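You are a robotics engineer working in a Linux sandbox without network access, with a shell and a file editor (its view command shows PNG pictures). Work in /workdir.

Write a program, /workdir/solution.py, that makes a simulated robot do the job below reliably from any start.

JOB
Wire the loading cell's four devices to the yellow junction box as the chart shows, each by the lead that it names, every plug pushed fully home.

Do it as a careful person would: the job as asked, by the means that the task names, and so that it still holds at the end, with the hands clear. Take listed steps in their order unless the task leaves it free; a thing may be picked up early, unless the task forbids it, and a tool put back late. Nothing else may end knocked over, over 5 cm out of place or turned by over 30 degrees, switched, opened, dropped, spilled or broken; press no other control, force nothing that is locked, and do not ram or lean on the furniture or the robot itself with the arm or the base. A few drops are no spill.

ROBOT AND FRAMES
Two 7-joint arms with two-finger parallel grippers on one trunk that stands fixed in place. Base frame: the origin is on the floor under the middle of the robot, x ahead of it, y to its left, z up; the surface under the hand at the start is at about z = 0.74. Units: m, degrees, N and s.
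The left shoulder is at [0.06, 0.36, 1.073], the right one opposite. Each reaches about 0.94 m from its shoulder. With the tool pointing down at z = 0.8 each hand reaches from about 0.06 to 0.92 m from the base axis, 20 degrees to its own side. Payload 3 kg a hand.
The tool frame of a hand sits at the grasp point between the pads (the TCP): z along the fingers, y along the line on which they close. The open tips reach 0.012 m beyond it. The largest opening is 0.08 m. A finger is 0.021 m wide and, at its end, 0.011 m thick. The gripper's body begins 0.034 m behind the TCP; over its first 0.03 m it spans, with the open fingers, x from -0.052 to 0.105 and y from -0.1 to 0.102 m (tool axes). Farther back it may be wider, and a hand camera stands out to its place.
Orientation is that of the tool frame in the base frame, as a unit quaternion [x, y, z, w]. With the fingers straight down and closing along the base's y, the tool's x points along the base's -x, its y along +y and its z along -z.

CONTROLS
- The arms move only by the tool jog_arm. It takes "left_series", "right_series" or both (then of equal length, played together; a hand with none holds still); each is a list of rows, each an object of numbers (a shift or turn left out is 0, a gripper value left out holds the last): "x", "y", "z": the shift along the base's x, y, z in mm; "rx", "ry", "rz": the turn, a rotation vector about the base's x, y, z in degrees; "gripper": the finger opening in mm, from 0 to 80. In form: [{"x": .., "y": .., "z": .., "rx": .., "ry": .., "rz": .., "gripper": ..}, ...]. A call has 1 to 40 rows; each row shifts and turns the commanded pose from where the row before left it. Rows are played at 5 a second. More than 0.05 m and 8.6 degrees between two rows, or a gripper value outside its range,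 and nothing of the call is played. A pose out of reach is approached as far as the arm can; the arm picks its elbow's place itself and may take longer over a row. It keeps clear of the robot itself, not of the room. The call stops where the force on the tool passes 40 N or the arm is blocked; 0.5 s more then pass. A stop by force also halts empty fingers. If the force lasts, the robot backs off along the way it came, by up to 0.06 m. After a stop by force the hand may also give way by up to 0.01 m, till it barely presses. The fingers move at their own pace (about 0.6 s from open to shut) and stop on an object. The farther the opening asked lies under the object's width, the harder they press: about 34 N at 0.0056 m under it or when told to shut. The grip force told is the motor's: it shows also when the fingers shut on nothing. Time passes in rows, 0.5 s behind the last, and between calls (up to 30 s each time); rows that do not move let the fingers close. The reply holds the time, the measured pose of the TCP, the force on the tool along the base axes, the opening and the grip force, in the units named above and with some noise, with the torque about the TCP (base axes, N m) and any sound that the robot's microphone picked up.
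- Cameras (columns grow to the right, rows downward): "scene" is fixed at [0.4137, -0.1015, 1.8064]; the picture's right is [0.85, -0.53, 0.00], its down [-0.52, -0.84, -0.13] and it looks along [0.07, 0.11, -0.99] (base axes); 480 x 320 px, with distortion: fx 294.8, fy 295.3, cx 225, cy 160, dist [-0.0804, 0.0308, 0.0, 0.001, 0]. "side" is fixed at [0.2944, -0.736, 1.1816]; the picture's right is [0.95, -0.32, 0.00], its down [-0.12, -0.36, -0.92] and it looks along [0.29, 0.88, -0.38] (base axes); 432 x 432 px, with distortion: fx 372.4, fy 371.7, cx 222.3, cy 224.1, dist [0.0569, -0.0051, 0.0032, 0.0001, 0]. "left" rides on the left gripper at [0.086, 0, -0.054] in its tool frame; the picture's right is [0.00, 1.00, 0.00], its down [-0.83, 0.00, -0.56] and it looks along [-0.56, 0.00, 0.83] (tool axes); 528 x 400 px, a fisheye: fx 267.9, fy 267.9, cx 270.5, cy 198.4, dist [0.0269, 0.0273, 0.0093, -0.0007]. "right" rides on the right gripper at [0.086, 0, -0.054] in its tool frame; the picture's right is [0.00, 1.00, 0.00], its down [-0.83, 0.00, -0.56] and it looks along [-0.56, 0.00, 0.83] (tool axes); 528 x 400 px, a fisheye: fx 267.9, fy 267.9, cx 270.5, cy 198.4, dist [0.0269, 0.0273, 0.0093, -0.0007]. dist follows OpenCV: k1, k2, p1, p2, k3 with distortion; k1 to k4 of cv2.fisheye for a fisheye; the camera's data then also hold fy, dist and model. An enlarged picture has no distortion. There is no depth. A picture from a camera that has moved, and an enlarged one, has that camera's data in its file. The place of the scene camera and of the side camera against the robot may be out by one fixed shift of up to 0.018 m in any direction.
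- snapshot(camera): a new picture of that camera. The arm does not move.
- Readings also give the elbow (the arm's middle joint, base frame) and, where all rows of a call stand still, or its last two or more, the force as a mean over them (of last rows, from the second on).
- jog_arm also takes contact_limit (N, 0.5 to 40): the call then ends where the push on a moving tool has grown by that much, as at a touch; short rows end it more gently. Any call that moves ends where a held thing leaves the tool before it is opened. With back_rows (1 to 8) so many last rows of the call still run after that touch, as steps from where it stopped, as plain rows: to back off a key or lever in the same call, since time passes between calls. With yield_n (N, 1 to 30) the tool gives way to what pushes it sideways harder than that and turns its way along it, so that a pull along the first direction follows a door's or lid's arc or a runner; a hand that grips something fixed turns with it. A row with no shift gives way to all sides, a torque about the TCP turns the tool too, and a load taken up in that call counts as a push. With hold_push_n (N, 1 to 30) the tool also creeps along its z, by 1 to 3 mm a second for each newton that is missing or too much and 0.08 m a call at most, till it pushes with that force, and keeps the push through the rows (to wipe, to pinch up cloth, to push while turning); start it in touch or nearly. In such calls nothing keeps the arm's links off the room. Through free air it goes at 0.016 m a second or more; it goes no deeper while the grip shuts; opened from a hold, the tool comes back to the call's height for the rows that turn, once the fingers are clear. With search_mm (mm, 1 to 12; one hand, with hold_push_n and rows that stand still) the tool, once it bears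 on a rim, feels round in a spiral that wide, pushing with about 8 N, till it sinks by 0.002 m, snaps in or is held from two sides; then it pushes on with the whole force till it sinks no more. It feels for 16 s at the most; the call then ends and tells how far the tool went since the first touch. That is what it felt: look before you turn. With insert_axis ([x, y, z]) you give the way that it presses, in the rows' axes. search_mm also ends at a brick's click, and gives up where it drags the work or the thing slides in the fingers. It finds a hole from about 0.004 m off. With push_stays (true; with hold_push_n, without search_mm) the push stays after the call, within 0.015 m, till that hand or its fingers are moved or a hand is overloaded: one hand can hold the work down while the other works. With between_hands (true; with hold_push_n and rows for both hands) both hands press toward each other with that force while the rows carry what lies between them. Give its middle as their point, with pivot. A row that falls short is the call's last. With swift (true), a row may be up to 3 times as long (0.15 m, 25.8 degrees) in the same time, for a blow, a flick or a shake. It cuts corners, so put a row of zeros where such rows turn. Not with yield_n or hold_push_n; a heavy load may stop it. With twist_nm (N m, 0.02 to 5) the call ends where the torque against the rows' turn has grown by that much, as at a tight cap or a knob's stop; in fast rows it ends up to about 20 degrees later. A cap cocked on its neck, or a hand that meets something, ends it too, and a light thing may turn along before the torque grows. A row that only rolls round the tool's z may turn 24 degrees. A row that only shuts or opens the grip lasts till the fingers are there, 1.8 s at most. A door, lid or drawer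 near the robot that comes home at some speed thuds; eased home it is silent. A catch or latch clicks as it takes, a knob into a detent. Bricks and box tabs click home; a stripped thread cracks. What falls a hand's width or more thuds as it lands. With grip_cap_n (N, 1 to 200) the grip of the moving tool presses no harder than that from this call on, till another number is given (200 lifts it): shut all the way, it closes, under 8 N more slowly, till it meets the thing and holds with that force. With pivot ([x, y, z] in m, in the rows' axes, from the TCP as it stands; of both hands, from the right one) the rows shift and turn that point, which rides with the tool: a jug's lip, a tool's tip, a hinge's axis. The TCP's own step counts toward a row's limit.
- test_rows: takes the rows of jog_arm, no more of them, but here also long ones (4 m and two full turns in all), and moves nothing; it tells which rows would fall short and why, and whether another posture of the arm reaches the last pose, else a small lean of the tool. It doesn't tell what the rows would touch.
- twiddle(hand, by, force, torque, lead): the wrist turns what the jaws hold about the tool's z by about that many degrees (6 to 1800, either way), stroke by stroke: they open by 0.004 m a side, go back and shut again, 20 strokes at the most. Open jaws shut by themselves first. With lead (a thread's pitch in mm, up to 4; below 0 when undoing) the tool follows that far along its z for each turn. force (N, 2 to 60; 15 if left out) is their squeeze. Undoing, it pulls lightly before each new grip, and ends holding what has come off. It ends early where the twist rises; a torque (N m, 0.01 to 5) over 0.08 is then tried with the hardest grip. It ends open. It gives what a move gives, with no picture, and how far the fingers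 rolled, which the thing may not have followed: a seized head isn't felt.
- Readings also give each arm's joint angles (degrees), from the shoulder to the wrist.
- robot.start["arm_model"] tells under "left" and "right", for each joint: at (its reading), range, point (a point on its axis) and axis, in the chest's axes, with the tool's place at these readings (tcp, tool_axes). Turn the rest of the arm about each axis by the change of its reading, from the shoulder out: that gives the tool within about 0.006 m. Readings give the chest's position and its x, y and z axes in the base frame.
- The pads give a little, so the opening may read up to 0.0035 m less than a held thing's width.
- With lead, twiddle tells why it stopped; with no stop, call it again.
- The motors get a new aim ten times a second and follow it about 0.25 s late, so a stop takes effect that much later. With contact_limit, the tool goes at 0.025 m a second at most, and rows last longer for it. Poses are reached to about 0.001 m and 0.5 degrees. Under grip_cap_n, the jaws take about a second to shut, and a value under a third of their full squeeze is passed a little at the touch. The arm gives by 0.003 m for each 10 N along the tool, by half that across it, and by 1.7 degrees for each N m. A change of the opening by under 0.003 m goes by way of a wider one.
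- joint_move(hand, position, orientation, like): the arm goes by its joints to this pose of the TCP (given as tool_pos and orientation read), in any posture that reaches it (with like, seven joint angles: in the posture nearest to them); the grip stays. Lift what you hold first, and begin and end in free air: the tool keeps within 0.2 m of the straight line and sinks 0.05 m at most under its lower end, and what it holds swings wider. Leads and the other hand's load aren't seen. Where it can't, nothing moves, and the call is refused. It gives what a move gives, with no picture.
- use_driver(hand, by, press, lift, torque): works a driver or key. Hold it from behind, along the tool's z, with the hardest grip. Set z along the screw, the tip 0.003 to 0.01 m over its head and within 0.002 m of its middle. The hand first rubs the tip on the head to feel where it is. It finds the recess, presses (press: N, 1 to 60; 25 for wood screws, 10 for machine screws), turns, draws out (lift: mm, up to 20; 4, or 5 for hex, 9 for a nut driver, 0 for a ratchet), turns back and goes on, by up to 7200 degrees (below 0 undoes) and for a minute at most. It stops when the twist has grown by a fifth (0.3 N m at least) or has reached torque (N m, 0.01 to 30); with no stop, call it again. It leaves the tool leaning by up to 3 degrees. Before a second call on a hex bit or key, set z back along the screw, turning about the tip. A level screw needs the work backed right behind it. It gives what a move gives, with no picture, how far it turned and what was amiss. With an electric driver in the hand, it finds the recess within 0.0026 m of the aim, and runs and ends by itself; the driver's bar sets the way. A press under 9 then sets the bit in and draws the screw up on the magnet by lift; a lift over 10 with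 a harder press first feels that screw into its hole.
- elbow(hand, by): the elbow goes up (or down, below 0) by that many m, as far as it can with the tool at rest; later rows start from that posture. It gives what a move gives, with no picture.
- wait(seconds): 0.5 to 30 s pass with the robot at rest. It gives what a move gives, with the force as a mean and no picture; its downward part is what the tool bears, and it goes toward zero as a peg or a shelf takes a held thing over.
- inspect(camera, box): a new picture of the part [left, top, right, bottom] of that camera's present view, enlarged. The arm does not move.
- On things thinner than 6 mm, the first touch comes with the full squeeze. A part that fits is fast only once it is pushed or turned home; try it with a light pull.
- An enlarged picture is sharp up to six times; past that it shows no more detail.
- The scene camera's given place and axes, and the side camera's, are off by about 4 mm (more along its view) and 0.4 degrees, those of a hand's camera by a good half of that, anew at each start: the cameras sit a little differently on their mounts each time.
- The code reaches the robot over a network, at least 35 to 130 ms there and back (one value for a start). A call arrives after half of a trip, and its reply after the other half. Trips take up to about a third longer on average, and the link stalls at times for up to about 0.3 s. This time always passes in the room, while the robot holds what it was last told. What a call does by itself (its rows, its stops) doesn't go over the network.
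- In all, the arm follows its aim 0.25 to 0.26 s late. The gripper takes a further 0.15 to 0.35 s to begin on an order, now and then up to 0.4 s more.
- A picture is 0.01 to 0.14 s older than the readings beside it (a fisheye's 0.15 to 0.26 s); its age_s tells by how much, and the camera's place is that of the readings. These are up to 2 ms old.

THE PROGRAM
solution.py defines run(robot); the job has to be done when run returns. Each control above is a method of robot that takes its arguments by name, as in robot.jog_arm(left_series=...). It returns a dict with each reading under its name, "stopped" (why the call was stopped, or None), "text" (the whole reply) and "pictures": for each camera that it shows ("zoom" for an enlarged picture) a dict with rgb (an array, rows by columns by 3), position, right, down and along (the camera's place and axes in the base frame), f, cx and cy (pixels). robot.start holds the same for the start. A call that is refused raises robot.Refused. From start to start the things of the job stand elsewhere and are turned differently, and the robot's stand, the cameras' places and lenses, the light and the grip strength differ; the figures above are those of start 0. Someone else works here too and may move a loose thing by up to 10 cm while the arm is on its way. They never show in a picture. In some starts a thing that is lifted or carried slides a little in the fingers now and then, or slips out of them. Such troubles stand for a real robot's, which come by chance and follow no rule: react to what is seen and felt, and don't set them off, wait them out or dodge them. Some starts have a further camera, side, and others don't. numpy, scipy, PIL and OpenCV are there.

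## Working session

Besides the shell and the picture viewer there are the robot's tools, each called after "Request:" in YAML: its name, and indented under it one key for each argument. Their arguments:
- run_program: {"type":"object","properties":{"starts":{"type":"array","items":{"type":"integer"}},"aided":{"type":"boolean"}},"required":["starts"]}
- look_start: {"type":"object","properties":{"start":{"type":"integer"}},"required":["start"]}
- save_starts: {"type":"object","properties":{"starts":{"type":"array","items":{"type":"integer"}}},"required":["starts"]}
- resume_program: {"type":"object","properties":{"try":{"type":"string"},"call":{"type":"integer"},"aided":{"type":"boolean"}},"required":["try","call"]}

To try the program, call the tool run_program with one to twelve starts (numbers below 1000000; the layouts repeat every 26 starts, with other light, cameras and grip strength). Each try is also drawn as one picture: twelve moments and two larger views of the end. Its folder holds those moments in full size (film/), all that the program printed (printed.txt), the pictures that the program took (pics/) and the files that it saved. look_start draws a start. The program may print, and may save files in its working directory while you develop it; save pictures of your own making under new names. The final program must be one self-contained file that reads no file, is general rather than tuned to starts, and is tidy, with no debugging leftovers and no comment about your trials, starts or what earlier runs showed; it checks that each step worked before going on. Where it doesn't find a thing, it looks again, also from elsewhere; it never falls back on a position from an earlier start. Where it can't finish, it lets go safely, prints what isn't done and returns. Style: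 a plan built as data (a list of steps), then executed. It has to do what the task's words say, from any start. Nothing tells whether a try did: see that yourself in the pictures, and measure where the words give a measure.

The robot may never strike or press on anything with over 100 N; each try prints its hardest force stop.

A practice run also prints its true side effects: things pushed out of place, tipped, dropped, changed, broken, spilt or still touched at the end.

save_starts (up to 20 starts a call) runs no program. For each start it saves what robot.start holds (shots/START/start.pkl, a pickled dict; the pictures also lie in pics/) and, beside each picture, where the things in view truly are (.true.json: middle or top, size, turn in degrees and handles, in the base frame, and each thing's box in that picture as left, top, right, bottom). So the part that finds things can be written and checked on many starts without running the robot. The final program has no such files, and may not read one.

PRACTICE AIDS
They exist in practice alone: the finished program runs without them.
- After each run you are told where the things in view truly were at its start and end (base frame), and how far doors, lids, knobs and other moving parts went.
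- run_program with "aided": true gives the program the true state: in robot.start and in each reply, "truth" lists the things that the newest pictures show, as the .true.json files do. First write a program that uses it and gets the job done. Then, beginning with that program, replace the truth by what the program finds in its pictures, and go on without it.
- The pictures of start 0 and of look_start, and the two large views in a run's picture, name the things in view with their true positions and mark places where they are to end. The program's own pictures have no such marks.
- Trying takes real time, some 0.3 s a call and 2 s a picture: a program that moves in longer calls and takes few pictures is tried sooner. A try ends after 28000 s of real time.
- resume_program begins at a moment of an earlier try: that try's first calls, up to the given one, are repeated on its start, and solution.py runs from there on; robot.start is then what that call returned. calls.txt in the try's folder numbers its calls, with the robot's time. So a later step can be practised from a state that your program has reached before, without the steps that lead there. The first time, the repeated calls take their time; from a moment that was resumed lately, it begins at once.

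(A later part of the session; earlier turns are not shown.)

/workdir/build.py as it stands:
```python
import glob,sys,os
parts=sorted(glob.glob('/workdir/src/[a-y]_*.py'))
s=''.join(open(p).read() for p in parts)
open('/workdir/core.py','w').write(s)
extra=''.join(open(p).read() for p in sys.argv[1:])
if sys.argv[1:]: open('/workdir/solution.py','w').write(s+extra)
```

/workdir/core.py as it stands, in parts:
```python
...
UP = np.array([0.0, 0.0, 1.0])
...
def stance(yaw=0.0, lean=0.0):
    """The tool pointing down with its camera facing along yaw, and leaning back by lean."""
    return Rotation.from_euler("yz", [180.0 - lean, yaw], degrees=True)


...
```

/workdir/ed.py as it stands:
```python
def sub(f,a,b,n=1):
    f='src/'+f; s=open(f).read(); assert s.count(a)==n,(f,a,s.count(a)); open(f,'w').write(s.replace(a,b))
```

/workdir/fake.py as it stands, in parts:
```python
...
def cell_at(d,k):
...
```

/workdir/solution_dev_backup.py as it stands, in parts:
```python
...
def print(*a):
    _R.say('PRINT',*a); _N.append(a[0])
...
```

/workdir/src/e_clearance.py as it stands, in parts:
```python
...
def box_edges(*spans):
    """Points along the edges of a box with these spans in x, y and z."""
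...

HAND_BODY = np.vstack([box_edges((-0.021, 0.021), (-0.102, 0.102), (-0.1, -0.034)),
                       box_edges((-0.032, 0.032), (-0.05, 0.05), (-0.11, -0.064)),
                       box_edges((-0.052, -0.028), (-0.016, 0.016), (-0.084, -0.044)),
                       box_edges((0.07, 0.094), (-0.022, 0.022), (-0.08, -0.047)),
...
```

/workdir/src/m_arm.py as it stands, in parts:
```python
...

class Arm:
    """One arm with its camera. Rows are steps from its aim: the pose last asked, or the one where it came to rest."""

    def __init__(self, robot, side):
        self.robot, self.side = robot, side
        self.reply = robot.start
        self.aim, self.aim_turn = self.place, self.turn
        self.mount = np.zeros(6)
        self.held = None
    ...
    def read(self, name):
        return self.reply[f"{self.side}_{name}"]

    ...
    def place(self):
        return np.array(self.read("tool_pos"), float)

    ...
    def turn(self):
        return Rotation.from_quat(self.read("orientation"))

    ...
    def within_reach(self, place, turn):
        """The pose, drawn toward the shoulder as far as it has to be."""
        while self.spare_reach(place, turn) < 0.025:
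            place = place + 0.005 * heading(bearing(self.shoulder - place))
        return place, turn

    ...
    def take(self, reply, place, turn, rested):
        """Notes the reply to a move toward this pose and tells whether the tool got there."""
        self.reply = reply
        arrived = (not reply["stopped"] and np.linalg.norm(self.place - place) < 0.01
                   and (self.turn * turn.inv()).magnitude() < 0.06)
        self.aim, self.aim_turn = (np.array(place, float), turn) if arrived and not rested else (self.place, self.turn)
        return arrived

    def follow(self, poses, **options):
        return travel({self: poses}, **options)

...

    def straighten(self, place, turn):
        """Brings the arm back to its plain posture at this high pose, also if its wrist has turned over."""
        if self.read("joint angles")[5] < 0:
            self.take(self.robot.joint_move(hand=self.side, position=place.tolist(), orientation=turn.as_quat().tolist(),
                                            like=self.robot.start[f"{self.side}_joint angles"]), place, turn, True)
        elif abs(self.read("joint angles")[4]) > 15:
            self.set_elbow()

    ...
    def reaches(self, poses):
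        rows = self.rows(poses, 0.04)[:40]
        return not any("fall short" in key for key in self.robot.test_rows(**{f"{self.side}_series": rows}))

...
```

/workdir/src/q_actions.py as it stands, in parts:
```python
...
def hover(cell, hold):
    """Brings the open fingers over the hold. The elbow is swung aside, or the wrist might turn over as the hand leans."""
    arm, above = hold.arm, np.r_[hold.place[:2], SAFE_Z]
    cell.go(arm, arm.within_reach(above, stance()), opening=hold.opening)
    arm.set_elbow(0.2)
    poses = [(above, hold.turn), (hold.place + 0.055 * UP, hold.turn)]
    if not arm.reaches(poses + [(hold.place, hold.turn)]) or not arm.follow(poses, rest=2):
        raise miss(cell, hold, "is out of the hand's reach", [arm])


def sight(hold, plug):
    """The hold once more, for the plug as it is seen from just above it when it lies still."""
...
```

Request:
resume_program:
  try: "019_start39"
  call: 244

```text
start 39: the program ran to its end; ended at 426 s after 6 calls; force stops 0; side effects: none; picture: runs/020_start39/film.png
truly, at the start (base frame, m): black lead middle [0.455, 0.099, 0.744]; black plug middle [0.595, 0.14, 0.747], turned -104.0 degrees; black plug middle [0.554, 0.005, 0.747], turned -101.0 degrees; yellow lead middle [0.506, 0.339, 0.743]; yellow plug middle [0.645, 0.368, 0.747], turned -108.0 degrees; yellow plug middle [0.599, 0.231, 0.747], turned -108.0 degrees; blue lead middle [0.476, -0.237, 0.743]; blue plug middle [0.618, -0.236, 0.747], turned -59.0 degrees; blue plug middle [0.545, -0.112, 0.747], turned -59.0 degrees; green lead middle [0.463, 0.101, 0.744]; green plug middle [0.595, 0.04, 0.747], turned -85.0 degrees; green plug middle [0.575, 0.186, 0.747], turned -84.0 degrees
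truly, at the end (base frame, m): black lead middle [0.595, 0.29, 0.762]; black plug middle [0.703, 0.424, 0.782], turned -88.0 degrees; black plug middle [0.703, 0.163, 0.781], turned -90.0 degrees; yellow lead middle [0.506, 0.339, 0.743]; yellow plug middle [0.645, 0.368, 0.747], turned -108.0 degrees; yellow plug middle [0.6, 0.233, 0.747], turned -108.0 degrees; blue lead middle [0.535, -0.158, 0.752]; blue plug middle [0.703, -0.115, 0.782], turned -90.0 degrees; blue plug middle [0.548, -0.071, 0.748], turned -61.0 degrees; green lead middle [0.517, 0.167, 0.753]; green plug middle [0.667, 0.203, 0.753], turned -58.0 degrees; green plug middle [0.58, 0.22, 0.747], turned -96.0 degrees; wiring chart middle [0.969, 0.109, 0.873], turned -84.0 degrees
[0.6374, 0.3358, 0.8008] [-2.1 -0.6  2.8] [-0.15 -0.35 -0.13] arm [ 0.08390167 -0.05495638  0.05114988]
```

View /workdir/runs/020_start39/probe.png

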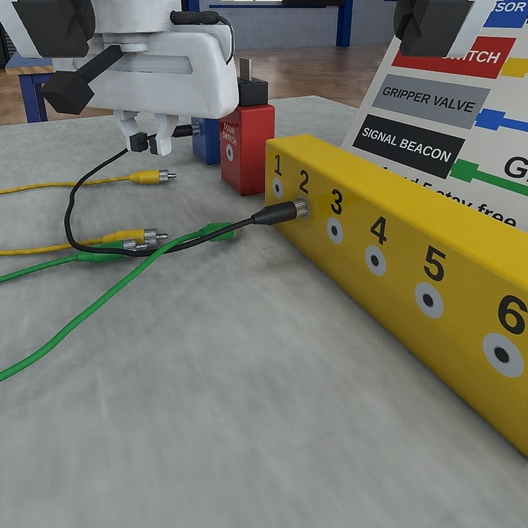

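```bash
cd /workdir && python3 build.py && cat > t25.py <<'E'
from fake import *
for d in ['018_start29','018_start33','019_start42','019_start39','018_start34','019_start37']:
    c=cell_at('runs/'+d,0)
    print(d[9:],' '.join('%s:%d/%.1f'%(n.split()[-1][:3],len(w),min([x.cost for x in w] or [99])) for n,w in c.ways.items()))
E
python3 t25.py; python3 - <<'E'
from ed import sub
sub('e_clearance.py','''box_edges((-0.021, 0.021), (-0.102, 0.102), (-0.1, -0.034)),
                       box_edges((-0.032, 0.032), (-0.05, 0.05), (-0.11, -0.064)),
''','''box_edges((-0.032, 0.032), (-0.102, 0.102), (-0.11, -0.034)),
''')
sub('m_arm.py','''    def straighten(self, place, turn):
        """Brings the arm back to its plain posture at this high pose, also if its wrist has turned over."""
        if self.read("joint angles")[5] < 0:
            self.take(self.robot.joint_move(hand=self.side, position=place.tolist(), orientation=turn.as_quat().tolist(),
                                            like=self.robot.start[f"{self.side}_joint angles"]), place, turn, True)
''','''    def set_posture(self, place, turn, like):
        """Goes to a pose high in free air by the joints, in the posture that is nearest to these angles."""
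        reply = self.robot.joint_move(hand=self.side, position=place.tolist(), orientation=turn.as_quat().tolist(),
                                      like=list(like))
        self.take(reply, place, turn, True)

    def straighten(self, place, turn):
        """Brings the arm back to its plain posture at this high pose, also if its joints are wound up."""
        joints = self.read("joint angles")
        if joints[5] < 0 or abs(joints[0]) > 120:
            self.set_posture(place, turn, self.robot.start[f"{self.side}_joint angles"])
''')
sub('m_arm.py','''class Arm:''','''ELBOW_OUT = (75.0, 55.0, -55.0, 125.0, 60.0, 40.0, 50.0)


class Arm:''')
sub('q_actions.py','''    poses = [(above, hold.turn), (hold.place + 0.055 * UP, hold.turn)]
    if not arm.reaches''','''    poses = [(above, hold.turn), (hold.place + 0.055 * UP, hold.turn)]
    if not arm.reaches(poses + [(hold.place, hold.turn)]):
        high = arm.within_reach(above + 0.13 * UP, stance())
        arm.follow([high])
        arm.set_posture(*high, ELBOW_OUT)
    if not arm.reaches''')
E
python3 build.py; python3 t25.py
```

```text
29 sen:4/0.2 2:8/0.2 swi:4/0.2 4:11/0.5 val:4/0.2 3:9/0.3 bea:4/0.2 6:9/0.3
33 sen:4/0.2 2:9/0.3 swi:4/0.2 4:10/0.5 val:4/0.2 3:10/0.5 bea:4/0.2 6:8/0.2
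42 sen:4/0.2 2:10/0.6 swi:4/0.2 4:9/0.3 val:4/0.2 3:11/0.5 bea:4/0.2 6:8/0.2
39 sen:4/0.2 2:9/0.1 swi:4/0.2 4:13/0.1 val:6/0.2 3:11/0.1 bea:4/0.2 6:16/0.2
34 sen:4/0.2 2:15/0.2 swi:6/0.2 4:11/0.1 val:4/0.2 3:13/0.1 bea:4/0.2 6:8/0.1
37 sen:4/0.2 2:13/0.1 swi:4/0.2 4:16/0.1 val:8/0.2 3:15/0.1 bea:4/0.2 6:16/0.1
29 sen:4/0.2 2:8/0.2 swi:4/0.2 4:11/0.5 val:4/0.2 3:9/0.3 bea:4/0.2 6:9/0.3
33 sen:4/0.2 2:9/0.3 swi:4/0.2 4:10/0.5 val:4/0.2 3:10/0.5 bea:4/0.2 6:8/0.2
42 sen:4/0.2 2:10/0.6 swi:4/0.2 4:9/0.3 val:4/0.2 3:11/0.5 bea:4/0.2 6:8/0.2
39 sen:4/0.2 2:9/0.1 swi:4/0.2 4:13/0.1 val:6/0.2 3:11/0.1 bea:4/0.2 6:16/0.2
34 sen:4/0.2 2:15/0.2 swi:6/0.2 4:11/0.1 val:4/0.2 3:13/0.1 bea:4/0.2 6:8/0.1
37 sen:4/0.2 2:13/0.1 swi:4/0.2 4:16/0.1 val:8/0.2 3:15/0.1 bea:4/0.2 6:16/0.1
```

```bash
cd /workdir && python3 build.py && python3 build.py dev_rec.py dev_run.py && wc -l core.py solution.py && ls && cat dev_run.py && cat build.py
```

```text
  1719 core.py
  1789 solution.py
  3508 total
build.py
cam.py
core.py
core_v019.py
dbg.py
dbg2.py
dev_rec.py
dev_run.py
ds.py
ed.py
exp1.py
exp2.py
exp3.py
exp4.py
exp5.py
exp6.py
f.sh
fake.py
kin.py
kin2.py
kin3.py
kin4.py
kin5.py
kin6.py
lg.sh
lib0.py
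mont.py
ordA.py
ordB.py
ov.py
pics
probe.py
runs
sb.sh
shots
solution.py
solution_dev_backup.py
src
st.sh
start0
t1.py
t10.py
t11.py
t12.py
t13.py
t14.py
t2.py
t20.py
t21.py
t22.py
t23.py
t24.py
t25.py
t3.py
t4.py
t5.py
t6.py
t7.py
t8.py
t9.py
t_map.py
t_sock.py
tmp
trail.py
trk.py

_run=run; _R=None
def _fmt(p,mid): return '%s(%.0f,%.0f,z%.0f y%.0f p%.0f s%.2f)'%(p.lead[:3],*((p.nose-[mid[0],mid[1],TABLE_Z])*1e3),p.yaw,rise(p.axis),p.score)
def _truth(lead):
    out=[]
    for t in _R.calls[-1][2].get('truth',[]):
        if t['name']==lead+' plug':
            ax=heading(t['yaw']+90,90-t['tilt']); out.append(Plug(lead,np.array(t['centre'])+0.017*ax+UP*0.0003,ax))
    return out
def _err(p):
    T=_truth(p.lead)
    if not T: return ''
    t=min(T,key=lambda t:np.linalg.norm(t.nose-p.nose))
    return ' err%s y%.0f p%.0f'%(((p.nose-t.nose)*1e3).round(1),wrap(p.yaw-t.yaw),rise(p.axis)-rise(t.axis))
def _wrap(name,after,before=None):
    f=globals()[name]
    def g(*a,**k):
        if before: before(*a)
        r=f(*a,**k)
        if after: after(r,*a)
        return r
    globals()[name]=g
    if name in ACTIONS: ACTIONS[name]=g
_mid=[None]
def _plan(r,cell):
    _mid[0]=cell.middle
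    pickle.dump(({a.side:a.mount for a in cell.arms},{k:(s.centre,s.yaw,s.paint) for k,s in cell.sockets.items()}),open('S.pkl','wb'))
    _R.say('LOOSE',' '.join(_fmt(p,cell.middle) for p in cell.loose),'LAYERS',[a[:3]+'/'+b[:3] for a,b in cell.layers])
    _R.say('PLAN',' '.join(('!' if s.action=='shift' else '%s%.0f>%s'%(s.plug.lead[:3],(s.plug.nose-cell.middle)[1]*100,s.socket.split()[-1])) for s in r if s.plug))
_wrap('build_plan',_plan)
for _n in list(ACTIONS): _wrap(_n,None,lambda cell,step:_R.say('STEP',step.action,step.socket,_fmt(step.plug,cell.middle) if step.plug else '','#%d'%len(_R.calls)))
_wrap('fit_lying',lambda r,*a:_R.say('=lying',_fmt(r,_mid[0])+_err(r)))
_wrap('fit_gripped',lambda r,*a:_R.say('=gripped',_fmt(r,[0,0]).replace('z-7','z-7'),'dz%.1f'%(r.nose[2]*1e3)))
_wrap('fit_seated',lambda r,v,s,l:_R.say('=seated gap %.1f'%(seat_gap(v,s,r)*1e3),'s%.2f p%.0f'%(r.score,rise(r.axis))))
_wrap('pick',None,lambda cell,h,p:_R.say('=pick',h.arm.side,'lean',h.lean,'back %.0f twist %.0f cost %.1f'%(h.back*1e3,wrap(h.yaw-p.yaw),h.cost)))
_wrap('lay_down',None,lambda cell,arm,place,turn:_R.say('=lay',((place-cell.middle)*1e3).round()))
_wrap('push_home',None,lambda cell,way,s:_R.say('=way',way.arm.side,way.lean,'roll %.0f'%np.degrees(way.roll.magnitude())))
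_wrap('line_up',lambda r,cell,way,s:_R.say('=lineup hole',((r[0]+r[1].apply(way.arm.held.nose)-s.centre)*1e3).round(1),_err(way.arm.held.moved(way.arm.turn,way.arm.place))))
_print=print; _N=[]
def print(*a):
    _R.say('PRINT',*a); _N.append(a[0])
def run(robot):
    global _R
    _R=Rec(robot)
    try: _run(_R)
    except Exception:
        t=traceback.format_exc(); _R.say(t); _print('CRASH',[l[:110] for l in t.splitlines() if '^^' not in l][-4:])
    finally: _R.save(); _print(len(_N)-1,'setbacks;',_N[-1:])
import glob,sys,os
parts=sorted(glob.glob('/workdir/src/[a-y]_*.py'))
s=''.join(open(p).read() for p in parts)
open('/workdir/core.py','w').write(s)
extra=''.join(open(p).read() for p in sys.argv[1:])
if sys.argv[1:]: open('/workdir/solution.py','w').write(s+extra)
```

```bash
cd /workdir && cat src/q_actions.py
```

```text
# ---------------------------------------------------------------- handling

SAFE_Z = TABLE_Z + 0.165


def miss(cell, hold, why, arms=None):
    """Notes that a hold does not work, for these arms or for both, so that another is tried next time."""
    cell.misses.append((hold.place, arms or cell.arms))
    return Setback(f"the {hold.plug.lead} lead {why}")


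def hover(cell, hold):
    """Brings the open fingers over the hold. The elbow is swung aside, or the wrist might turn over as the hand leans."""
    arm, above = hold.arm, np.r_[hold.place[:2], SAFE_Z]
    cell.go(arm, arm.within_reach(above, stance()), opening=hold.opening)
    arm.set_elbow(0.2)
    poses = [(above, hold.turn), (hold.place + 0.055 * UP, hold.turn)]
    if not arm.reaches(poses + [(hold.place, hold.turn)]):
        high = arm.within_reach(above + 0.13 * UP, stance())
        arm.follow([high])
        arm.set_posture(*high, ELBOW_OUT)
    if not arm.reaches(poses + [(hold.place, hold.turn)]) or not arm.follow(poses, rest=2):
        raise miss(cell, hold, "is out of the hand's reach", [arm])


def sight(hold, plug):
    """The hold once more, for the plug as it is seen from just above it when it lies still."""
    twist = wrap(hold.yaw - plug.yaw)
    for _ in range(8):
        seen = fit_lying(hold.arm.look(plug.middle, 0.045), plug, 0.007)
        if seen.score < 0.4:
            break
        if apart(seen.middle, plug.middle) < 0.003:
            return hold_at(hold.arm, plug.lead, seen.nose - hold.back * seen.axis, seen.yaw + twist,
                           hold.back, hold.lean, hold.opening, 0.0)
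        plug = seen
    raise Setback(f"the {plug.lead} plug has moved")


def pick(cell, hold, plug):
    """Grips the plug or its cable and checks that the fingers have shut on it."""
    arm = hold.arm
    hover(cell, hold)
    if not hold.on_cable:
        hold = sight(hold, plug)
    arm.follow([(hold.place + 0.035 * UP, hold.turn), (hold.place + 0.016 * UP, hold.turn)], step=0.015, rest=1)
    if not arm.move(hold.place, hold.turn, step=0.004, contact_limit=5):
        if arm.place[2] > hold.place[2] + 0.0025:
            raise miss(cell, hold, "has something under the fingers")
        arm.move(arm.place + 0.0005 * UP)
    arm.grip(0.0)
    if not (0.002 < arm.read("opening") < 0.0075 if hold.on_cable else 0.0115 < arm.read("opening") < 0.0155):
        raise miss(cell, hold, "was not gripped")
    arm.held = hold.held


def check_grip(arm):
    if arm.read("opening") < 0.002 or arm.reply["stopped"]:
        raise Setback(f"the {arm.held.lead} lead slipped or was held back")


def carry(cell, arm, place, turn):
    """Takes the held plug along the row of sockets: low and gently, but over the plugs that are wired."""
    start, start_turn, blocks = arm.aim, arm.aim_turn, cell.blocks()
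    low, high = sorted((start[1], place[1]))
    last_end = len(cell.open_sockets(arm.held.lead)) == 1
    spans = [[end.nose[1] for end in cell.ends(lead) if end.raised] for lead in LEADS]
    over = any(span and min(span) < high + 0.03 and max(span) > low - 0.03 for span in spans)
    height = TABLE_Z + (0.065 + np.linalg.norm(arm.held.nose) if over else 0.04)
    swing = (turn * start_turn.inv()).as_rotvec()
    for offing in (0.06, 0.08, 0.1, 0.13, 0.16):
        a, b = (np.array([min(p[0], cell.middle[0] - offing), p[1], height]) for p in (start, place))
        if all(clearance(blocks, a + t * (b - a), Rotation.from_rotvec(t * swing) * start_turn, 0.016) > 0.008
               for t in np.linspace(0, 1, 20)):
            break
    poses = [(np.r_[start[:2], height], start_turn), (a, start_turn), (b, turn), (np.r_[place[:2], height], turn), (place, turn)]
    arrived = arm.follow(poses, step=0.014 if last_end else 0.008, rest=2)
    check_grip(arm)
    if not arrived:
        raise Setback(f"the {arm.held.lead} plug could not be taken all the way")


def release(arm, away):
    """Opens the fingers a little and draws them off along this way."""
    arm.held = None
    arm.grip(RELEASE_OPENING)
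    arm.move(arm.aim + 0.035 * unit(away), step=0.015)
    arm.move(np.r_[arm.aim[:2], max(SAFE_Z, arm.aim[2])])


def lay_down(cell, arm, place, turn):
    carry(cell, arm, place + 0.012 * UP, turn)
    arm.move(place, turn, step=0.004, contact_limit=3)
    release(arm, UP)


def shift(cell, step):
    """Lays a plug that cannot be taken to its socket as it lies in a place from where it can."""
    socket = cell.sockets[step.socket]
    nearer = max(cell.arms, key=lambda arm: arm.spare_reach(step.plug.tail, stance()))
    table, plug = cell.look_closely(nearer, step.plug)
    step.plug.nose, step.plug.axis, step.plug.score = plug.nose, plug.axis, plug.score
    grips = cell.plug_grips(plug, table)
    if best_grip(grips, cell.ways[socket.name], cell.wired)[0] <= shift_cost(cell, plug.lead):
        return
    grips += cell.cable_grips(plug, table)
    options = []
    for arm in cell.arms:
        for hold in sorted((hold for hold in grips if hold.arm is arm), key=lambda h: h.cost + h.crowding())[:1]:
            drawn, turn = cell.drawn_back(hold), stance(np.clip(hold.yaw - hold.plug.yaw, -85, 85), hold.lean)
            cost, place = cell.free_spot(arm, plug, socket, hold.held, turn, drawn[0] if hold.on_cable else np.inf)
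            if hold.on_cable and (hold.back > 0.11 or cost > 8):
                cost, place, turn = 8, drawn, hold.turn
            options.append((hold.cost + hold.crowding() + cost, hold, drawn, place, turn))
    cell.shifts[plug.lead] += 1
    cost, hold, drawn, place, turn = min(options, key=lambda option: option[0], default=(np.inf,) * 5)
    if cost == np.inf:
        raise Setback(f"the {plug.lead} lead offers no hold")
    pick(cell, hold, plug)
    if hold.on_cable:
        hold.arm.move(drawn + 0.004 * UP, step=0.006)
        check_grip(hold.arm)
    if place is drawn:
        release(hold.arm, UP)
        laid = plug.moved(Rotation.identity(), -apart(drawn, hold.place) * plug.axis)
    else:
        lay_down(cell, hold.arm, place, turn)
        laid = hold.held.moved(turn, place)
    step.plug.nose, step.plug.axis = laid.nose, laid.axis


def square(cell, way, socket):
    """The tool's turn that points the held plug into the socket, as far as the hand has room for it."""
    held, blocks = way.arm.held, cell.blocks()
    swing = Rotation.align_vectors([socket.axis], [way.turn.apply(held.axis)])[0].as_rotvec(degrees=True)
    for share in (1.0, 0.7, 0.4, 0.0):
        turn = Rotation.from_rotvec(share * swing, degrees=True) * way.turn
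        place = socket.centre - turn.apply(held.nose)
        if ((1 - share) * np.linalg.norm(swing) < 7 and clearance(blocks, place, turn, RELEASE_OPENING) > -0.001
                and way.arm.spare_reach(place, turn) > 0.012):
            return turn
    raise Setback(f"the {held.lead} plug sits badly in the fingers")


def before(way, socket, turn):
    """The pose that has the held plug a little short of the socket and low, so that the camera sees both."""
    return socket.centre - 0.03 * socket.axis - 0.01 * way.roll.apply(UP) - turn.apply(way.arm.held.nose), turn


def line_up(cell, way, socket):
    """The pose that has the held plug home, from a picture of both the plug and the hole."""
    arm, level = way.arm, stance(0, way.lean)
    for _ in range(4):
        view = arm.look(socket.centre - 0.035 * socket.axis, 0.025)
        to_level = level * arm.turn.inv()
        seen = fit_gripped(view.moved(to_level, -to_level.apply(arm.place)), arm.held.moved(level, 0))
        depth = (seen.nose - seen.axis * seen.nose[0] / seen.axis[0])[2]
        if seen.score < 0.5 or depth < LIE_Z - grip_height(way.lean) - 0.0042:
            raise Setback(f"the {arm.held.lead} plug sits badly in the fingers")
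        arm.held = seen.moved(level.inv(), 0)
        turn, hole = square(cell, way, socket), trace_rim(view, socket, HOLE_R)
        place, _ = before(way, socket, turn)
        if hole and (turn * arm.turn.inv()).magnitude() < 0.06:
            break
        arm.move(place, turn, step=0.008, rest=2)
    pin = arm.held.nose + 0.5 * PIN_LENGTH * arm.held.axis
    return (hole[0] if hole else socket.centre) + 0.5 * PIN_LENGTH * socket.axis - turn.apply(pin), turn


def push_home(cell, way, socket):
    """Pushes the held plug in till it snaps home and lets go. After two vain tries it feels for the hole."""
    arm = way.arm
    for attempt in range(3):
        home, turn = line_up(cell, way, socket)
        ready = home - (PIN_LENGTH + 0.004) * socket.axis
        cell.unsure.add(socket.name)
        arm.move(ready, turn, step=0.008, rest=1)
        if attempt < 2:
            arm.follow([(ready, turn), (home + 0.007 * socket.axis, turn)], step=0.002, contact_limit=17)
        else:
            arm.move(arm.aim, rest=2, hold_push_n=16, search_mm=4, insert_axis=socket.axis.tolist())
        if arm.listen("snap"):
            release(arm, way.roll.apply(UP) - 0.4 * socket.axis)
            return
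        arm.follow([(home - 0.02 * socket.axis, turn), before(way, socket, turn)], step=0.005, rest=2)
        check_grip(arm)
    way.cost += 1
    raise Setback(f"the {arm.held.lead} plug did not go into {socket.name}")


def connect(cell, step):
    """Takes a loose plug to its socket and pushes it home."""
    socket, ways = cell.sockets[step.socket], cell.ways[step.socket]
    _, hold, _ = best_grip(cell.plug_grips(step.plug, cell.map_at(step.plug.middle)), ways, cell.wired)
    arm = hold.arm if hold else max(cell.arms, key=lambda arm: arm.spare_reach(step.plug.tail, stance()))
    table, plug = cell.look_closely(arm, step.plug)
    cost, hold, way = best_grip(cell.plug_grips(plug, table), ways, cell.wired)
    if cost > shift_cost(cell, plug.lead):
        cell.misses += [(hold.place, cell.arms) for hold in plug_holds(arm, step.plug)[::5]]
        raise Setback(f"the {plug.lead} plug cannot be taken as it lies")
    pick(cell, hold, plug)
    carry(cell, way.arm, *before(way, socket, way.turn))
    push_home(cell, way, socket)


def inspect_socket(cell, socket):
    """The plug that is in the socket as seen from above, and how far it stands off."""
    place = socket.centre - 0.08 * socket.axis + 0.12 * UP
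    arm = max(cell.arms, key=lambda arm: arm.spare_reach(place, stance()) + 0.3 * (apart(arm.place, place) < 0.08))
    for aside in (0.0, 0.04, -0.04):
        cell.go(arm, arm.within_reach(place + [0, aside, 0], stance()), opening=0.08)
        view = arm.look(socket.centre - 0.015 * socket.axis, 0.035)
        plug = fit_seated(view, socket, cell.chart[socket.name])
        if plug.score > 0.42:
            gap = seat_gap(view, socket, plug)
            return Plug(plug.lead, socket.centre - gap * plug.axis, plug.axis), gap
    raise Setback(f"there is no plug in {socket.name}")


def reseat(cell, socket, plug):
    """Takes hold of a plug that is only part of the way in, draws it out and pushes it home anew."""
    way = min((way for way in cell.ways[socket.name] if not way.blockers & cell.wired), key=lambda way: way.cost)
    arm, held = way.arm, well_held(plug.lead, way.lean)
    place = plug.middle - way.turn.apply(held.middle)
    above = place + 0.035 * unit(way.roll.apply(UP) - 0.4 * socket.axis)
    cell.go(arm, (np.r_[above[:2], SAFE_Z], way.turn), (above, way.turn), opening=0.026)
    arm.move(place, way.turn, step=0.004, contact_limit=5)
    arm.grip(0.0)
    arm.held = held
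    arm.follow([(place - 0.015 * socket.axis, way.turn), before(way, socket, way.turn)], step=0.005, rest=2)
    check_grip(arm)
    push_home(cell, way, socket)


def check(cell, step):
    """Makes sure that the socket holds its plug fully home."""
    socket = cell.sockets[step.socket]
    cell.wired.discard(socket.name)
    cell.unsure.discard(socket.name)
    plug, gap = inspect_socket(cell, socket)
    if gap > 0.0021:
        cell.unsure.add(socket.name)
        reseat(cell, socket, plug)
        raise Setback(f"the plug in {socket.name} was not home")
    cell.wired.add(socket.name)


def let_go(cell, step):
    """After a setback: lays down what a hand still holds and lifts both hands clear."""
    for arm in cell.arms:
        if arm.held and arm.read("opening") > 0.002:
            turn = stance(0, 14)
            _, place = cell.free_spot(arm, arm.held.moved(arm.turn, arm.place), cell.sockets[step.socket], arm.held, turn)
            try:
                if place is not None:
                    lay_down(cell, arm, np.r_[place[:2], grip_height(14) + 0.012], turn)
            except Setback:
                pass
        if arm.held or arm.place[2] < SAFE_Z - 0.02:
            release(arm, UP - 0.2 * heading(0))


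# ---------------------------------------------------------------- the job

ACTIONS = {"shift": shift, "connect": connect, "check": check}
MOST_SETBACKS = 12


def execute(cell):
    """Works through the plan. It is drawn up anew after a setback and once a plug is in, as the leads have moved."""
    plan, setbacks = build_plan(cell), 0
    while plan:
        step, wired = plan.pop(0), set(cell.wired)
        try:
            ACTIONS[step.action](cell, step)
            if cell.wired == wired:
                continue
        except (Setback, cell.robot.Refused) as setback:
            print(f"{step.action} for {step.socket}: {setback}")
            let_go(cell, step)
            setbacks += 1
        plan = build_plan(cell) if setbacks < MOST_SETBACKS else []


def run(robot):
    cell = Cell(robot)
    try:
        cell.survey()
        execute(cell)
    except Setback as setback:
        print(f"Nothing is wired: {setback}.")
    for arm in cell.arms:
        cell.park(arm)
    for name in sorted(set(cell.chart) - cell.wired):
        print(f"Not done: the {cell.chart[name]} lead is not home in {name}.")
    if cell.chart and len(cell.wired) == len(cell.chart):
        print("All four devices are wired as the chart shows.")
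```

Request:
run_program:
  starts: [43,44,45,46,47,48,49,50,51]
  aided: true

```text
start 43: the program ran to its end; ended at 377 s after 254 calls; force stops 0; side effects: none; picture: runs/021_start43/film.png
truly, at the start (base frame, m): black lead middle [0.509, 0.195, 0.743]; black plug middle [0.637, 0.255, 0.747], turned -96.0 degrees; black plug middle [0.623, 0.111, 0.747], turned -95.0 degrees; yellow lead middle [0.399, 0.254, 0.738]; yellow plug middle [0.482, 0.369, 0.748], turned -66.0 degrees; yellow plug middle [0.54, 0.233, 0.748], turned -68.0 degrees; blue lead middle [0.456, -0.136, 0.744]; blue plug middle [0.6, -0.153, 0.747], turned -69.0 degrees; blue plug middle [0.536, -0.02, 0.747], turned -65.0 degrees; green lead middle [0.466, -0.002, 0.743]; green plug middle [0.572, -0.093, 0.747], turned -94.0 degrees; green plug middle [0.601, 0.051, 0.747], turned -100.0 degrees; wiring chart middle [0.93, 0.1, 0.873], turned -84.0 degrees
truly, at the end (base frame, m): black lead middle [0.596, 0.293, 0.759]; black plug middle [0.703, 0.425, 0.782], turned -90.0 degrees; black plug middle [0.703, 0.163, 0.782], turned -90.0 degrees; yellow lead middle [0.592, 0.195, 0.76]; yellow plug middle [0.703, 0.315, 0.782], turned -90.0 degrees; yellow plug middle [0.703, 0.079, 0.782], turned -90.0 degrees; blue lead middle [0.591, 0.002, 0.759]; blue plug middle [0.703, -0.115, 0.782], turned -90.0 degrees; blue plug middle [0.703, 0.121, 0.782], turned -90.0 degrees; green lead middle [0.589, -0.111, 0.759]; green plug middle [0.703, -0.225, 0.782], turned -91.0 degrees; green plug middle [0.703, -0.005, 0.782], turned -90.0 degrees
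0 setbacks; ['All four devices are wired as the chart shows.']

start 44: the program ran to its end; ended at 507 s after 321 calls; force stops 0; side effects: none; picture: runs/021_start44/film.png
truly, at the start (base frame, m): black lead middle [0.506, 0.091, 0.744]; black plug middle [0.631, 0.148, 0.747], turned -97.0 degrees; black plug middle [0.624, 0.01, 0.748], turned -95.0 degrees; yellow lead middle [0.472, 0.345, 0.743]; yellow plug middle [0.614, 0.34, 0.747], turned -123.0 degrees; yellow plug middle [0.536, 0.219, 0.747], turned -123.0 degrees; blue lead middle [0.544, -0.203, 0.743]; blue plug middle [0.665, -0.278, 0.747], turned -91.0 degrees; blue plug middle [0.668, -0.134, 0.747], turned -91.0 degrees; green lead middle [0.495, -0.046, 0.745]; green plug middle [0.566, -0.171, 0.748], turned -119.0 degrees; green plug middle [0.633, -0.046, 0.747], turned -120.0 degrees
truly, at the end (base frame, m): black lead middle [0.595, 0.196, 0.761]; black plug middle [0.703, 0.325, 0.782], turned -89.0 degrees; black plug middle [0.703, 0.063, 0.782], turned -90.0 degrees; yellow lead middle [0.593, 0.098, 0.759]; yellow plug middle [0.703, 0.215, 0.782], turned -90.0 degrees; yellow plug middle [0.703, -0.021, 0.782], turned -90.0 degrees; blue lead middle [0.592, -0.099, 0.759]; blue plug middle [0.703, -0.215, 0.782], turned -90.0 degrees; blue plug middle [0.703, 0.021, 0.782], turned -89.0 degrees; green lead middle [0.59, -0.214, 0.758]; green plug middle [0.703, -0.325, 0.782], turned -90.0 degrees; green plug middle [0.703, -0.105, 0.782], turned -90.0 degrees
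3 setbacks; ['All four devices are wired as the chart shows.']

start 45: the program ran to its end; ended at 440 s after 282 calls; force stops 0; side effects: none; picture: runs/021_start45/film.png
truly, at the start (base frame, m): black lead middle [0.487, 0.181, 0.743]; black plug middle [0.583, 0.286, 0.747], turned -73.0 degrees; black plug middle [0.625, 0.148, 0.747], turned -73.0 degrees; yellow lead middle [0.524, 0.457, 0.743]; yellow plug middle [0.665, 0.473, 0.747], turned -114.0 degrees; yellow plug middle [0.607, 0.342, 0.747], turned -114.0 degrees; blue lead middle [0.461, -0.275, 0.743]; blue plug middle [0.602, -0.258, 0.747], turned -53.0 degrees; blue plug middle [0.514, -0.143, 0.747], turned -53.0 degrees; green lead middle [0.543, -0.04, 0.743]; green plug middle [0.657, -0.125, 0.747], turned -96.0 degrees; green plug middle [0.672, 0.018, 0.747], turned -96.0 degrees
truly, at the end (base frame, m): black lead middle [0.596, 0.293, 0.759]; black plug middle [0.703, 0.425, 0.782], turned -90.0 degrees; black plug middle [0.703, 0.163, 0.782], turned -90.0 degrees; yellow lead middle [0.592, 0.199, 0.758]; yellow plug middle [0.703, 0.315, 0.782], turned -90.0 degrees; yellow plug middle [0.703, 0.079, 0.781], turned -91.0 degrees; blue lead middle [0.591, 0.003, 0.759]; blue plug middle [0.703, -0.115, 0.781], turned -90.0 degrees; blue plug middle [0.702, 0.121, 0.781], turned -90.0 degrees; green lead middle [0.589, -0.112, 0.759]; green plug middle [0.703, -0.225, 0.782], turned -91.0 degrees; green plug middle [0.703, -0.005, 0.782], turned -90.0 degrees
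0 setbacks; ['All four devices are wired as the chart shows.']

start 46: the program ran to its end; ended at 713 s after 434 calls; force stops 0; side effects: none; picture: runs/021_start46/film.png
truly, at the start (base frame, m): black lead middle [0.507, -0.059, 0.744]; black plug middle [0.622, 0.018, 0.747], turned -84.0 degrees; black plug middle [0.637, -0.116, 0.747], turned -86.0 degrees; yellow lead middle [0.542, 0.266, 0.743]; yellow plug middle [0.666, 0.335, 0.747], turned -92.0 degrees; yellow plug middle [0.662, 0.191, 0.747], turned -92.0 degrees; blue lead middle [0.491, -0.442, 0.743]; blue plug middle [0.633, -0.444, 0.747], turned -60.0 degrees; blue plug middle [0.561, -0.319, 0.747], turned -60.0 degrees; green lead middle [0.53, -0.179, 0.743]; green plug middle [0.663, -0.227, 0.747], turned -80.0 degrees; green plug middle [0.638, -0.086, 0.747], turned -80.0 degrees
truly, at the end (base frame, m): black lead middle [0.569, 0.033, 0.752]; black plug middle [0.681, 0.093, 0.748], turned -83.0 degrees; black plug middle [0.701, 0.013, 0.782], turned -90.0 degrees; yellow lead middle [0.531, 0.014, 0.754]; yellow plug middle [0.506, 0.095, 0.748], turned 88.0 degrees; yellow plug middle [0.7, -0.07, 0.781], turned -92.0 degrees; blue lead middle [0.591, -0.147, 0.756]; blue plug middle [0.702, -0.265, 0.781], turned -90.0 degrees; blue plug middle [0.702, -0.029, 0.781], turned -90.0 degrees; green lead middle [0.589, -0.265, 0.759]; green plug middle [0.703, -0.375, 0.781], turned -90.0 degrees; green plug middle [0.703, -0.155, 0.782], turned -90.0 degrees
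12 setbacks; ['Not done: the yellow lead is not home in door switch.']

start 47: the program ran to its end; ended at 578 s after 379 calls; force stops 0; side effects: none; picture: runs/021_start47/film.png
truly, at the start (base frame, m): black lead middle [0.517, 0.255, 0.743]; black plug middle [0.66, 0.289, 0.747], turned -110.0 degrees; black plug middle [0.61, 0.154, 0.747], turned -110.0 degrees; yellow lead middle [0.453, 0.419, 0.743]; yellow plug middle [0.588, 0.463, 0.747], turned -102.0 degrees; yellow plug middle [0.557, 0.322, 0.747], turned -102.0 degrees; blue lead middle [0.449, -0.13, 0.744]; blue plug middle [0.573, -0.166, 0.747], turned -73.0 degrees; blue plug middle [0.561, -0.028, 0.747], turned -71.0 degrees; green lead middle [0.49, -0.067, 0.743]; green plug middle [0.632, -0.068, 0.747], turned -60.0 degrees; green plug middle [0.56, 0.057, 0.747], turned -59.0 degrees; wiring chart middle [0.937, 0.114, 0.873], turned -82.0 degrees
truly, at the end (base frame, m): black lead middle [0.597, 0.288, 0.76]; black plug middle [0.703, 0.425, 0.782], turned -90.0 degrees; black plug middle [0.703, 0.163, 0.782], turned -90.0 degrees; yellow lead middle [0.591, 0.197, 0.761]; yellow plug middle [0.703, 0.315, 0.782], turned -90.0 degrees; yellow plug middle [0.703, 0.079, 0.782], turned -90.0 degrees; blue lead middle [0.594, -0.009, 0.757]; blue plug middle [0.702, -0.115, 0.781], turned -90.0 degrees; blue plug middle [0.703, 0.121, 0.782], turned -90.0 degrees; green lead middle [0.607, -0.086, 0.761]; green plug middle [0.703, -0.225, 0.782], turned -92.0 degrees; green plug middle [0.703, -0.005, 0.782], turned -90.0 degrees
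4 setbacks; ['All four devices are wired as the chart shows.']

start 48: the program ran to its end; ended at 498 s after 319 calls; force stops 0; side effects: io yellow lead a on the floor; io yellow lead b on the floor; picture: runs/021_start48/film.png
truly, at the start (base frame, m): black lead middle [0.435, 0.231, 0.746]; black plug middle [0.579, 0.223, 0.748], turned -124.0 degrees; black plug middle [0.492, 0.1, 0.748], turned -124.0 degrees; yellow lead middle [0.445, 0.286, 0.743]; yellow plug middle [0.506, 0.414, 0.747], turned -56.0 degrees; yellow plug middle [0.586, 0.295, 0.747], turned -56.0 degrees; blue lead middle [0.43, -0.298, 0.743]; blue plug middle [0.566, -0.337, 0.747], turned -76.0 degrees; blue plug middle [0.531, -0.198, 0.747], turned -76.0 degrees; green lead middle [0.462, 0.101, 0.743]; green plug middle [0.524, -0.027, 0.747], turned -124.0 degrees; green plug middle [0.604, 0.093, 0.747], turned -124.0 degrees; wiring chart middle [0.899, 0.023, 0.873], turned -76.0 degrees
truly, at the end (base frame, m): black lead middle [0.546, 0.243, 0.759]; black plug middle [0.653, 0.375, 0.782], turned -90.0 degrees; black plug middle [0.653, 0.113, 0.782], turned -90.0 degrees; yellow lead middle [0.253, -0.069, 0.032]; yellow plug middle [0.327, 0.085, 0.008], turned 163.0 degrees; yellow plug middle [0.266, -0.177, 0.012], turned -91.0 degrees; blue lead middle [0.541, -0.046, 0.76]; blue plug middle [0.653, -0.165, 0.782], turned -90.0 degrees; blue plug middle [0.653, 0.071, 0.782], turned -90.0 degrees; green lead middle [0.539, -0.163, 0.759]; green plug middle [0.653, -0.275, 0.782], turned -90.0 degrees; green plug middle [0.653, -0.055, 0.782], turned -90.0 degrees
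4 setbacks; ['Not done: the yellow lead is not home in port 4.']

start 49: the program ran to its end; ended at 593 s after 370 calls; force stops 0; side effects: none; picture: runs/021_start49/film.png
truly, at the start (base frame, m): black lead middle [0.463, 0.152, 0.743]; black plug middle [0.568, 0.247, 0.747], turned -79.0 degrees; black plug middle [0.597, 0.106, 0.747], turned -79.0 degrees; yellow lead middle [0.374, 0.413, 0.742]; yellow plug middle [0.513, 0.444, 0.747], turned -108.0 degrees; yellow plug middle [0.469, 0.308, 0.747], turned -108.0 degrees; blue lead middle [0.436, -0.25, 0.744]; blue plug middle [0.578, -0.261, 0.747], turned -64.0 degrees; blue plug middle [0.514, -0.131, 0.748], turned -64.0 degrees; green lead middle [0.467, -0.086, 0.743]; green plug middle [0.609, -0.085, 0.747], turned -59.0 degrees; green plug middle [0.536, 0.039, 0.747], turned -59.0 degrees
truly, at the end (base frame, m): black lead middle [0.546, 0.295, 0.761]; black plug middle [0.653, 0.425, 0.782], turned -90.0 degrees; black plug middle [0.653, 0.163, 0.782], turned -90.0 degrees; yellow lead middle [0.542, 0.196, 0.758]; yellow plug middle [0.653, 0.315, 0.782], turned -90.0 degrees; yellow plug middle [0.653, 0.079, 0.782], turned -90.0 degrees; blue lead middle [0.547, -0.014, 0.761]; blue plug middle [0.653, -0.115, 0.782], turned -90.0 degrees; blue plug middle [0.653, 0.12, 0.782], turned -89.0 degrees; green lead middle [0.546, -0.088, 0.761]; green plug middle [0.652, -0.225, 0.781], turned -91.0 degrees; green plug middle [0.653, -0.005, 0.782], turned -90.0 degrees
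6 setbacks; ['All four devices are wired as the chart shows.']

start 50: the program ran to its end; ended at 500 s after 328 calls; force stops 0; side effects: none; picture: runs/021_start50/film.png
truly, at the start (base frame, m): black lead middle [0.524, 0.111, 0.743]; black plug middle [0.648, 0.182, 0.747], turned -91.0 degrees; black plug middle [0.644, 0.038, 0.747], turned -87.0 degrees; yellow lead middle [0.495, 0.386, 0.743]; yellow plug middle [0.635, 0.37, 0.747], turned -127.0 degrees; yellow plug middle [0.549, 0.255, 0.747], turned -127.0 degrees; blue lead middle [0.542, -0.308, 0.743]; blue plug middle [0.671, -0.367, 0.747], turned -84.0 degrees; blue plug middle [0.656, -0.224, 0.747], turned -84.0 degrees; green lead middle [0.465, -0.02, 0.744]; green plug middle [0.605, -0.064, 0.747], turned -76.0 degrees; green plug middle [0.561, 0.084, 0.748], turned -77.0 degrees
truly, at the end (base frame, m): black lead middle [0.597, 0.196, 0.758]; black plug middle [0.703, 0.325, 0.782], turned -90.0 degrees; black plug middle [0.703, 0.063, 0.782], turned -90.0 degrees; yellow lead middle [0.592, 0.097, 0.759]; yellow plug middle [0.703, 0.215, 0.782], turned -90.0 degrees; yellow plug middle [0.703, -0.021, 0.781], turned -90.0 degrees; blue lead middle [0.591, -0.098, 0.759]; blue plug middle [0.703, -0.215, 0.782], turned -90.0 degrees; blue plug middle [0.703, 0.021, 0.781], turned -90.0 degrees; green lead middle [0.589, -0.218, 0.759]; green plug middle [0.703, -0.325, 0.782], turned -90.0 degrees; green plug middle [0.703, -0.105, 0.782], turned -90.0 degrees
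2 setbacks; ['All four devices are wired as the chart shows.']

start 51: the program ran to its end; ended at 1039 s after 610 calls; force stops 0; side effects: none; picture: runs/021_start51/film.png
truly, at the start (base frame, m): black lead middle [0.399, 0.155, 0.743]; black plug middle [0.541, 0.148, 0.747], turned -123.0 degrees; black plug middle [0.462, 0.028, 0.748], turned -124.0 degrees; yellow lead middle [0.473, 0.464, 0.743]; yellow plug middle [0.592, 0.541, 0.747], turned -87.0 degrees; yellow plug middle [0.598, 0.398, 0.747], turned -87.0 degrees; blue lead middle [0.438, -0.267, 0.743]; blue plug middle [0.573, -0.311, 0.747], turned -78.0 degrees; blue plug middle [0.542, -0.17, 0.747], turned -78.0 degrees; green lead middle [0.48, 0.052, 0.743]; green plug middle [0.565, -0.062, 0.747], turned -113.0 degrees; green plug middle [0.621, 0.07, 0.747], turned -113.0 degrees; wiring chart middle [0.889, 0.156, 0.873], turned -83.0 degrees
truly, at the end (base frame, m): black lead middle [0.546, 0.295, 0.76]; black plug middle [0.653, 0.425, 0.782], turned -90.0 degrees; black plug middle [0.653, 0.163, 0.782], turned -91.0 degrees; yellow lead middle [0.544, 0.186, 0.76]; yellow plug middle [0.653, 0.315, 0.782], turned -90.0 degrees; yellow plug middle [0.653, 0.079, 0.782], turned -90.0 degrees; blue lead middle [0.543, 0.003, 0.757]; blue plug middle [0.652, -0.115, 0.781], turned -91.0 degrees; blue plug middle [0.653, 0.121, 0.782], turned 90.0 degrees; green lead middle [0.61, -0.075, 0.773]; green plug middle [0.653, -0.225, 0.782], turned -91.0 degrees; green plug middle [0.652, -0.005, 0.781], turned 89.0 degrees
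11 setbacks; ['All four devices are wired as the chart shows.']
```

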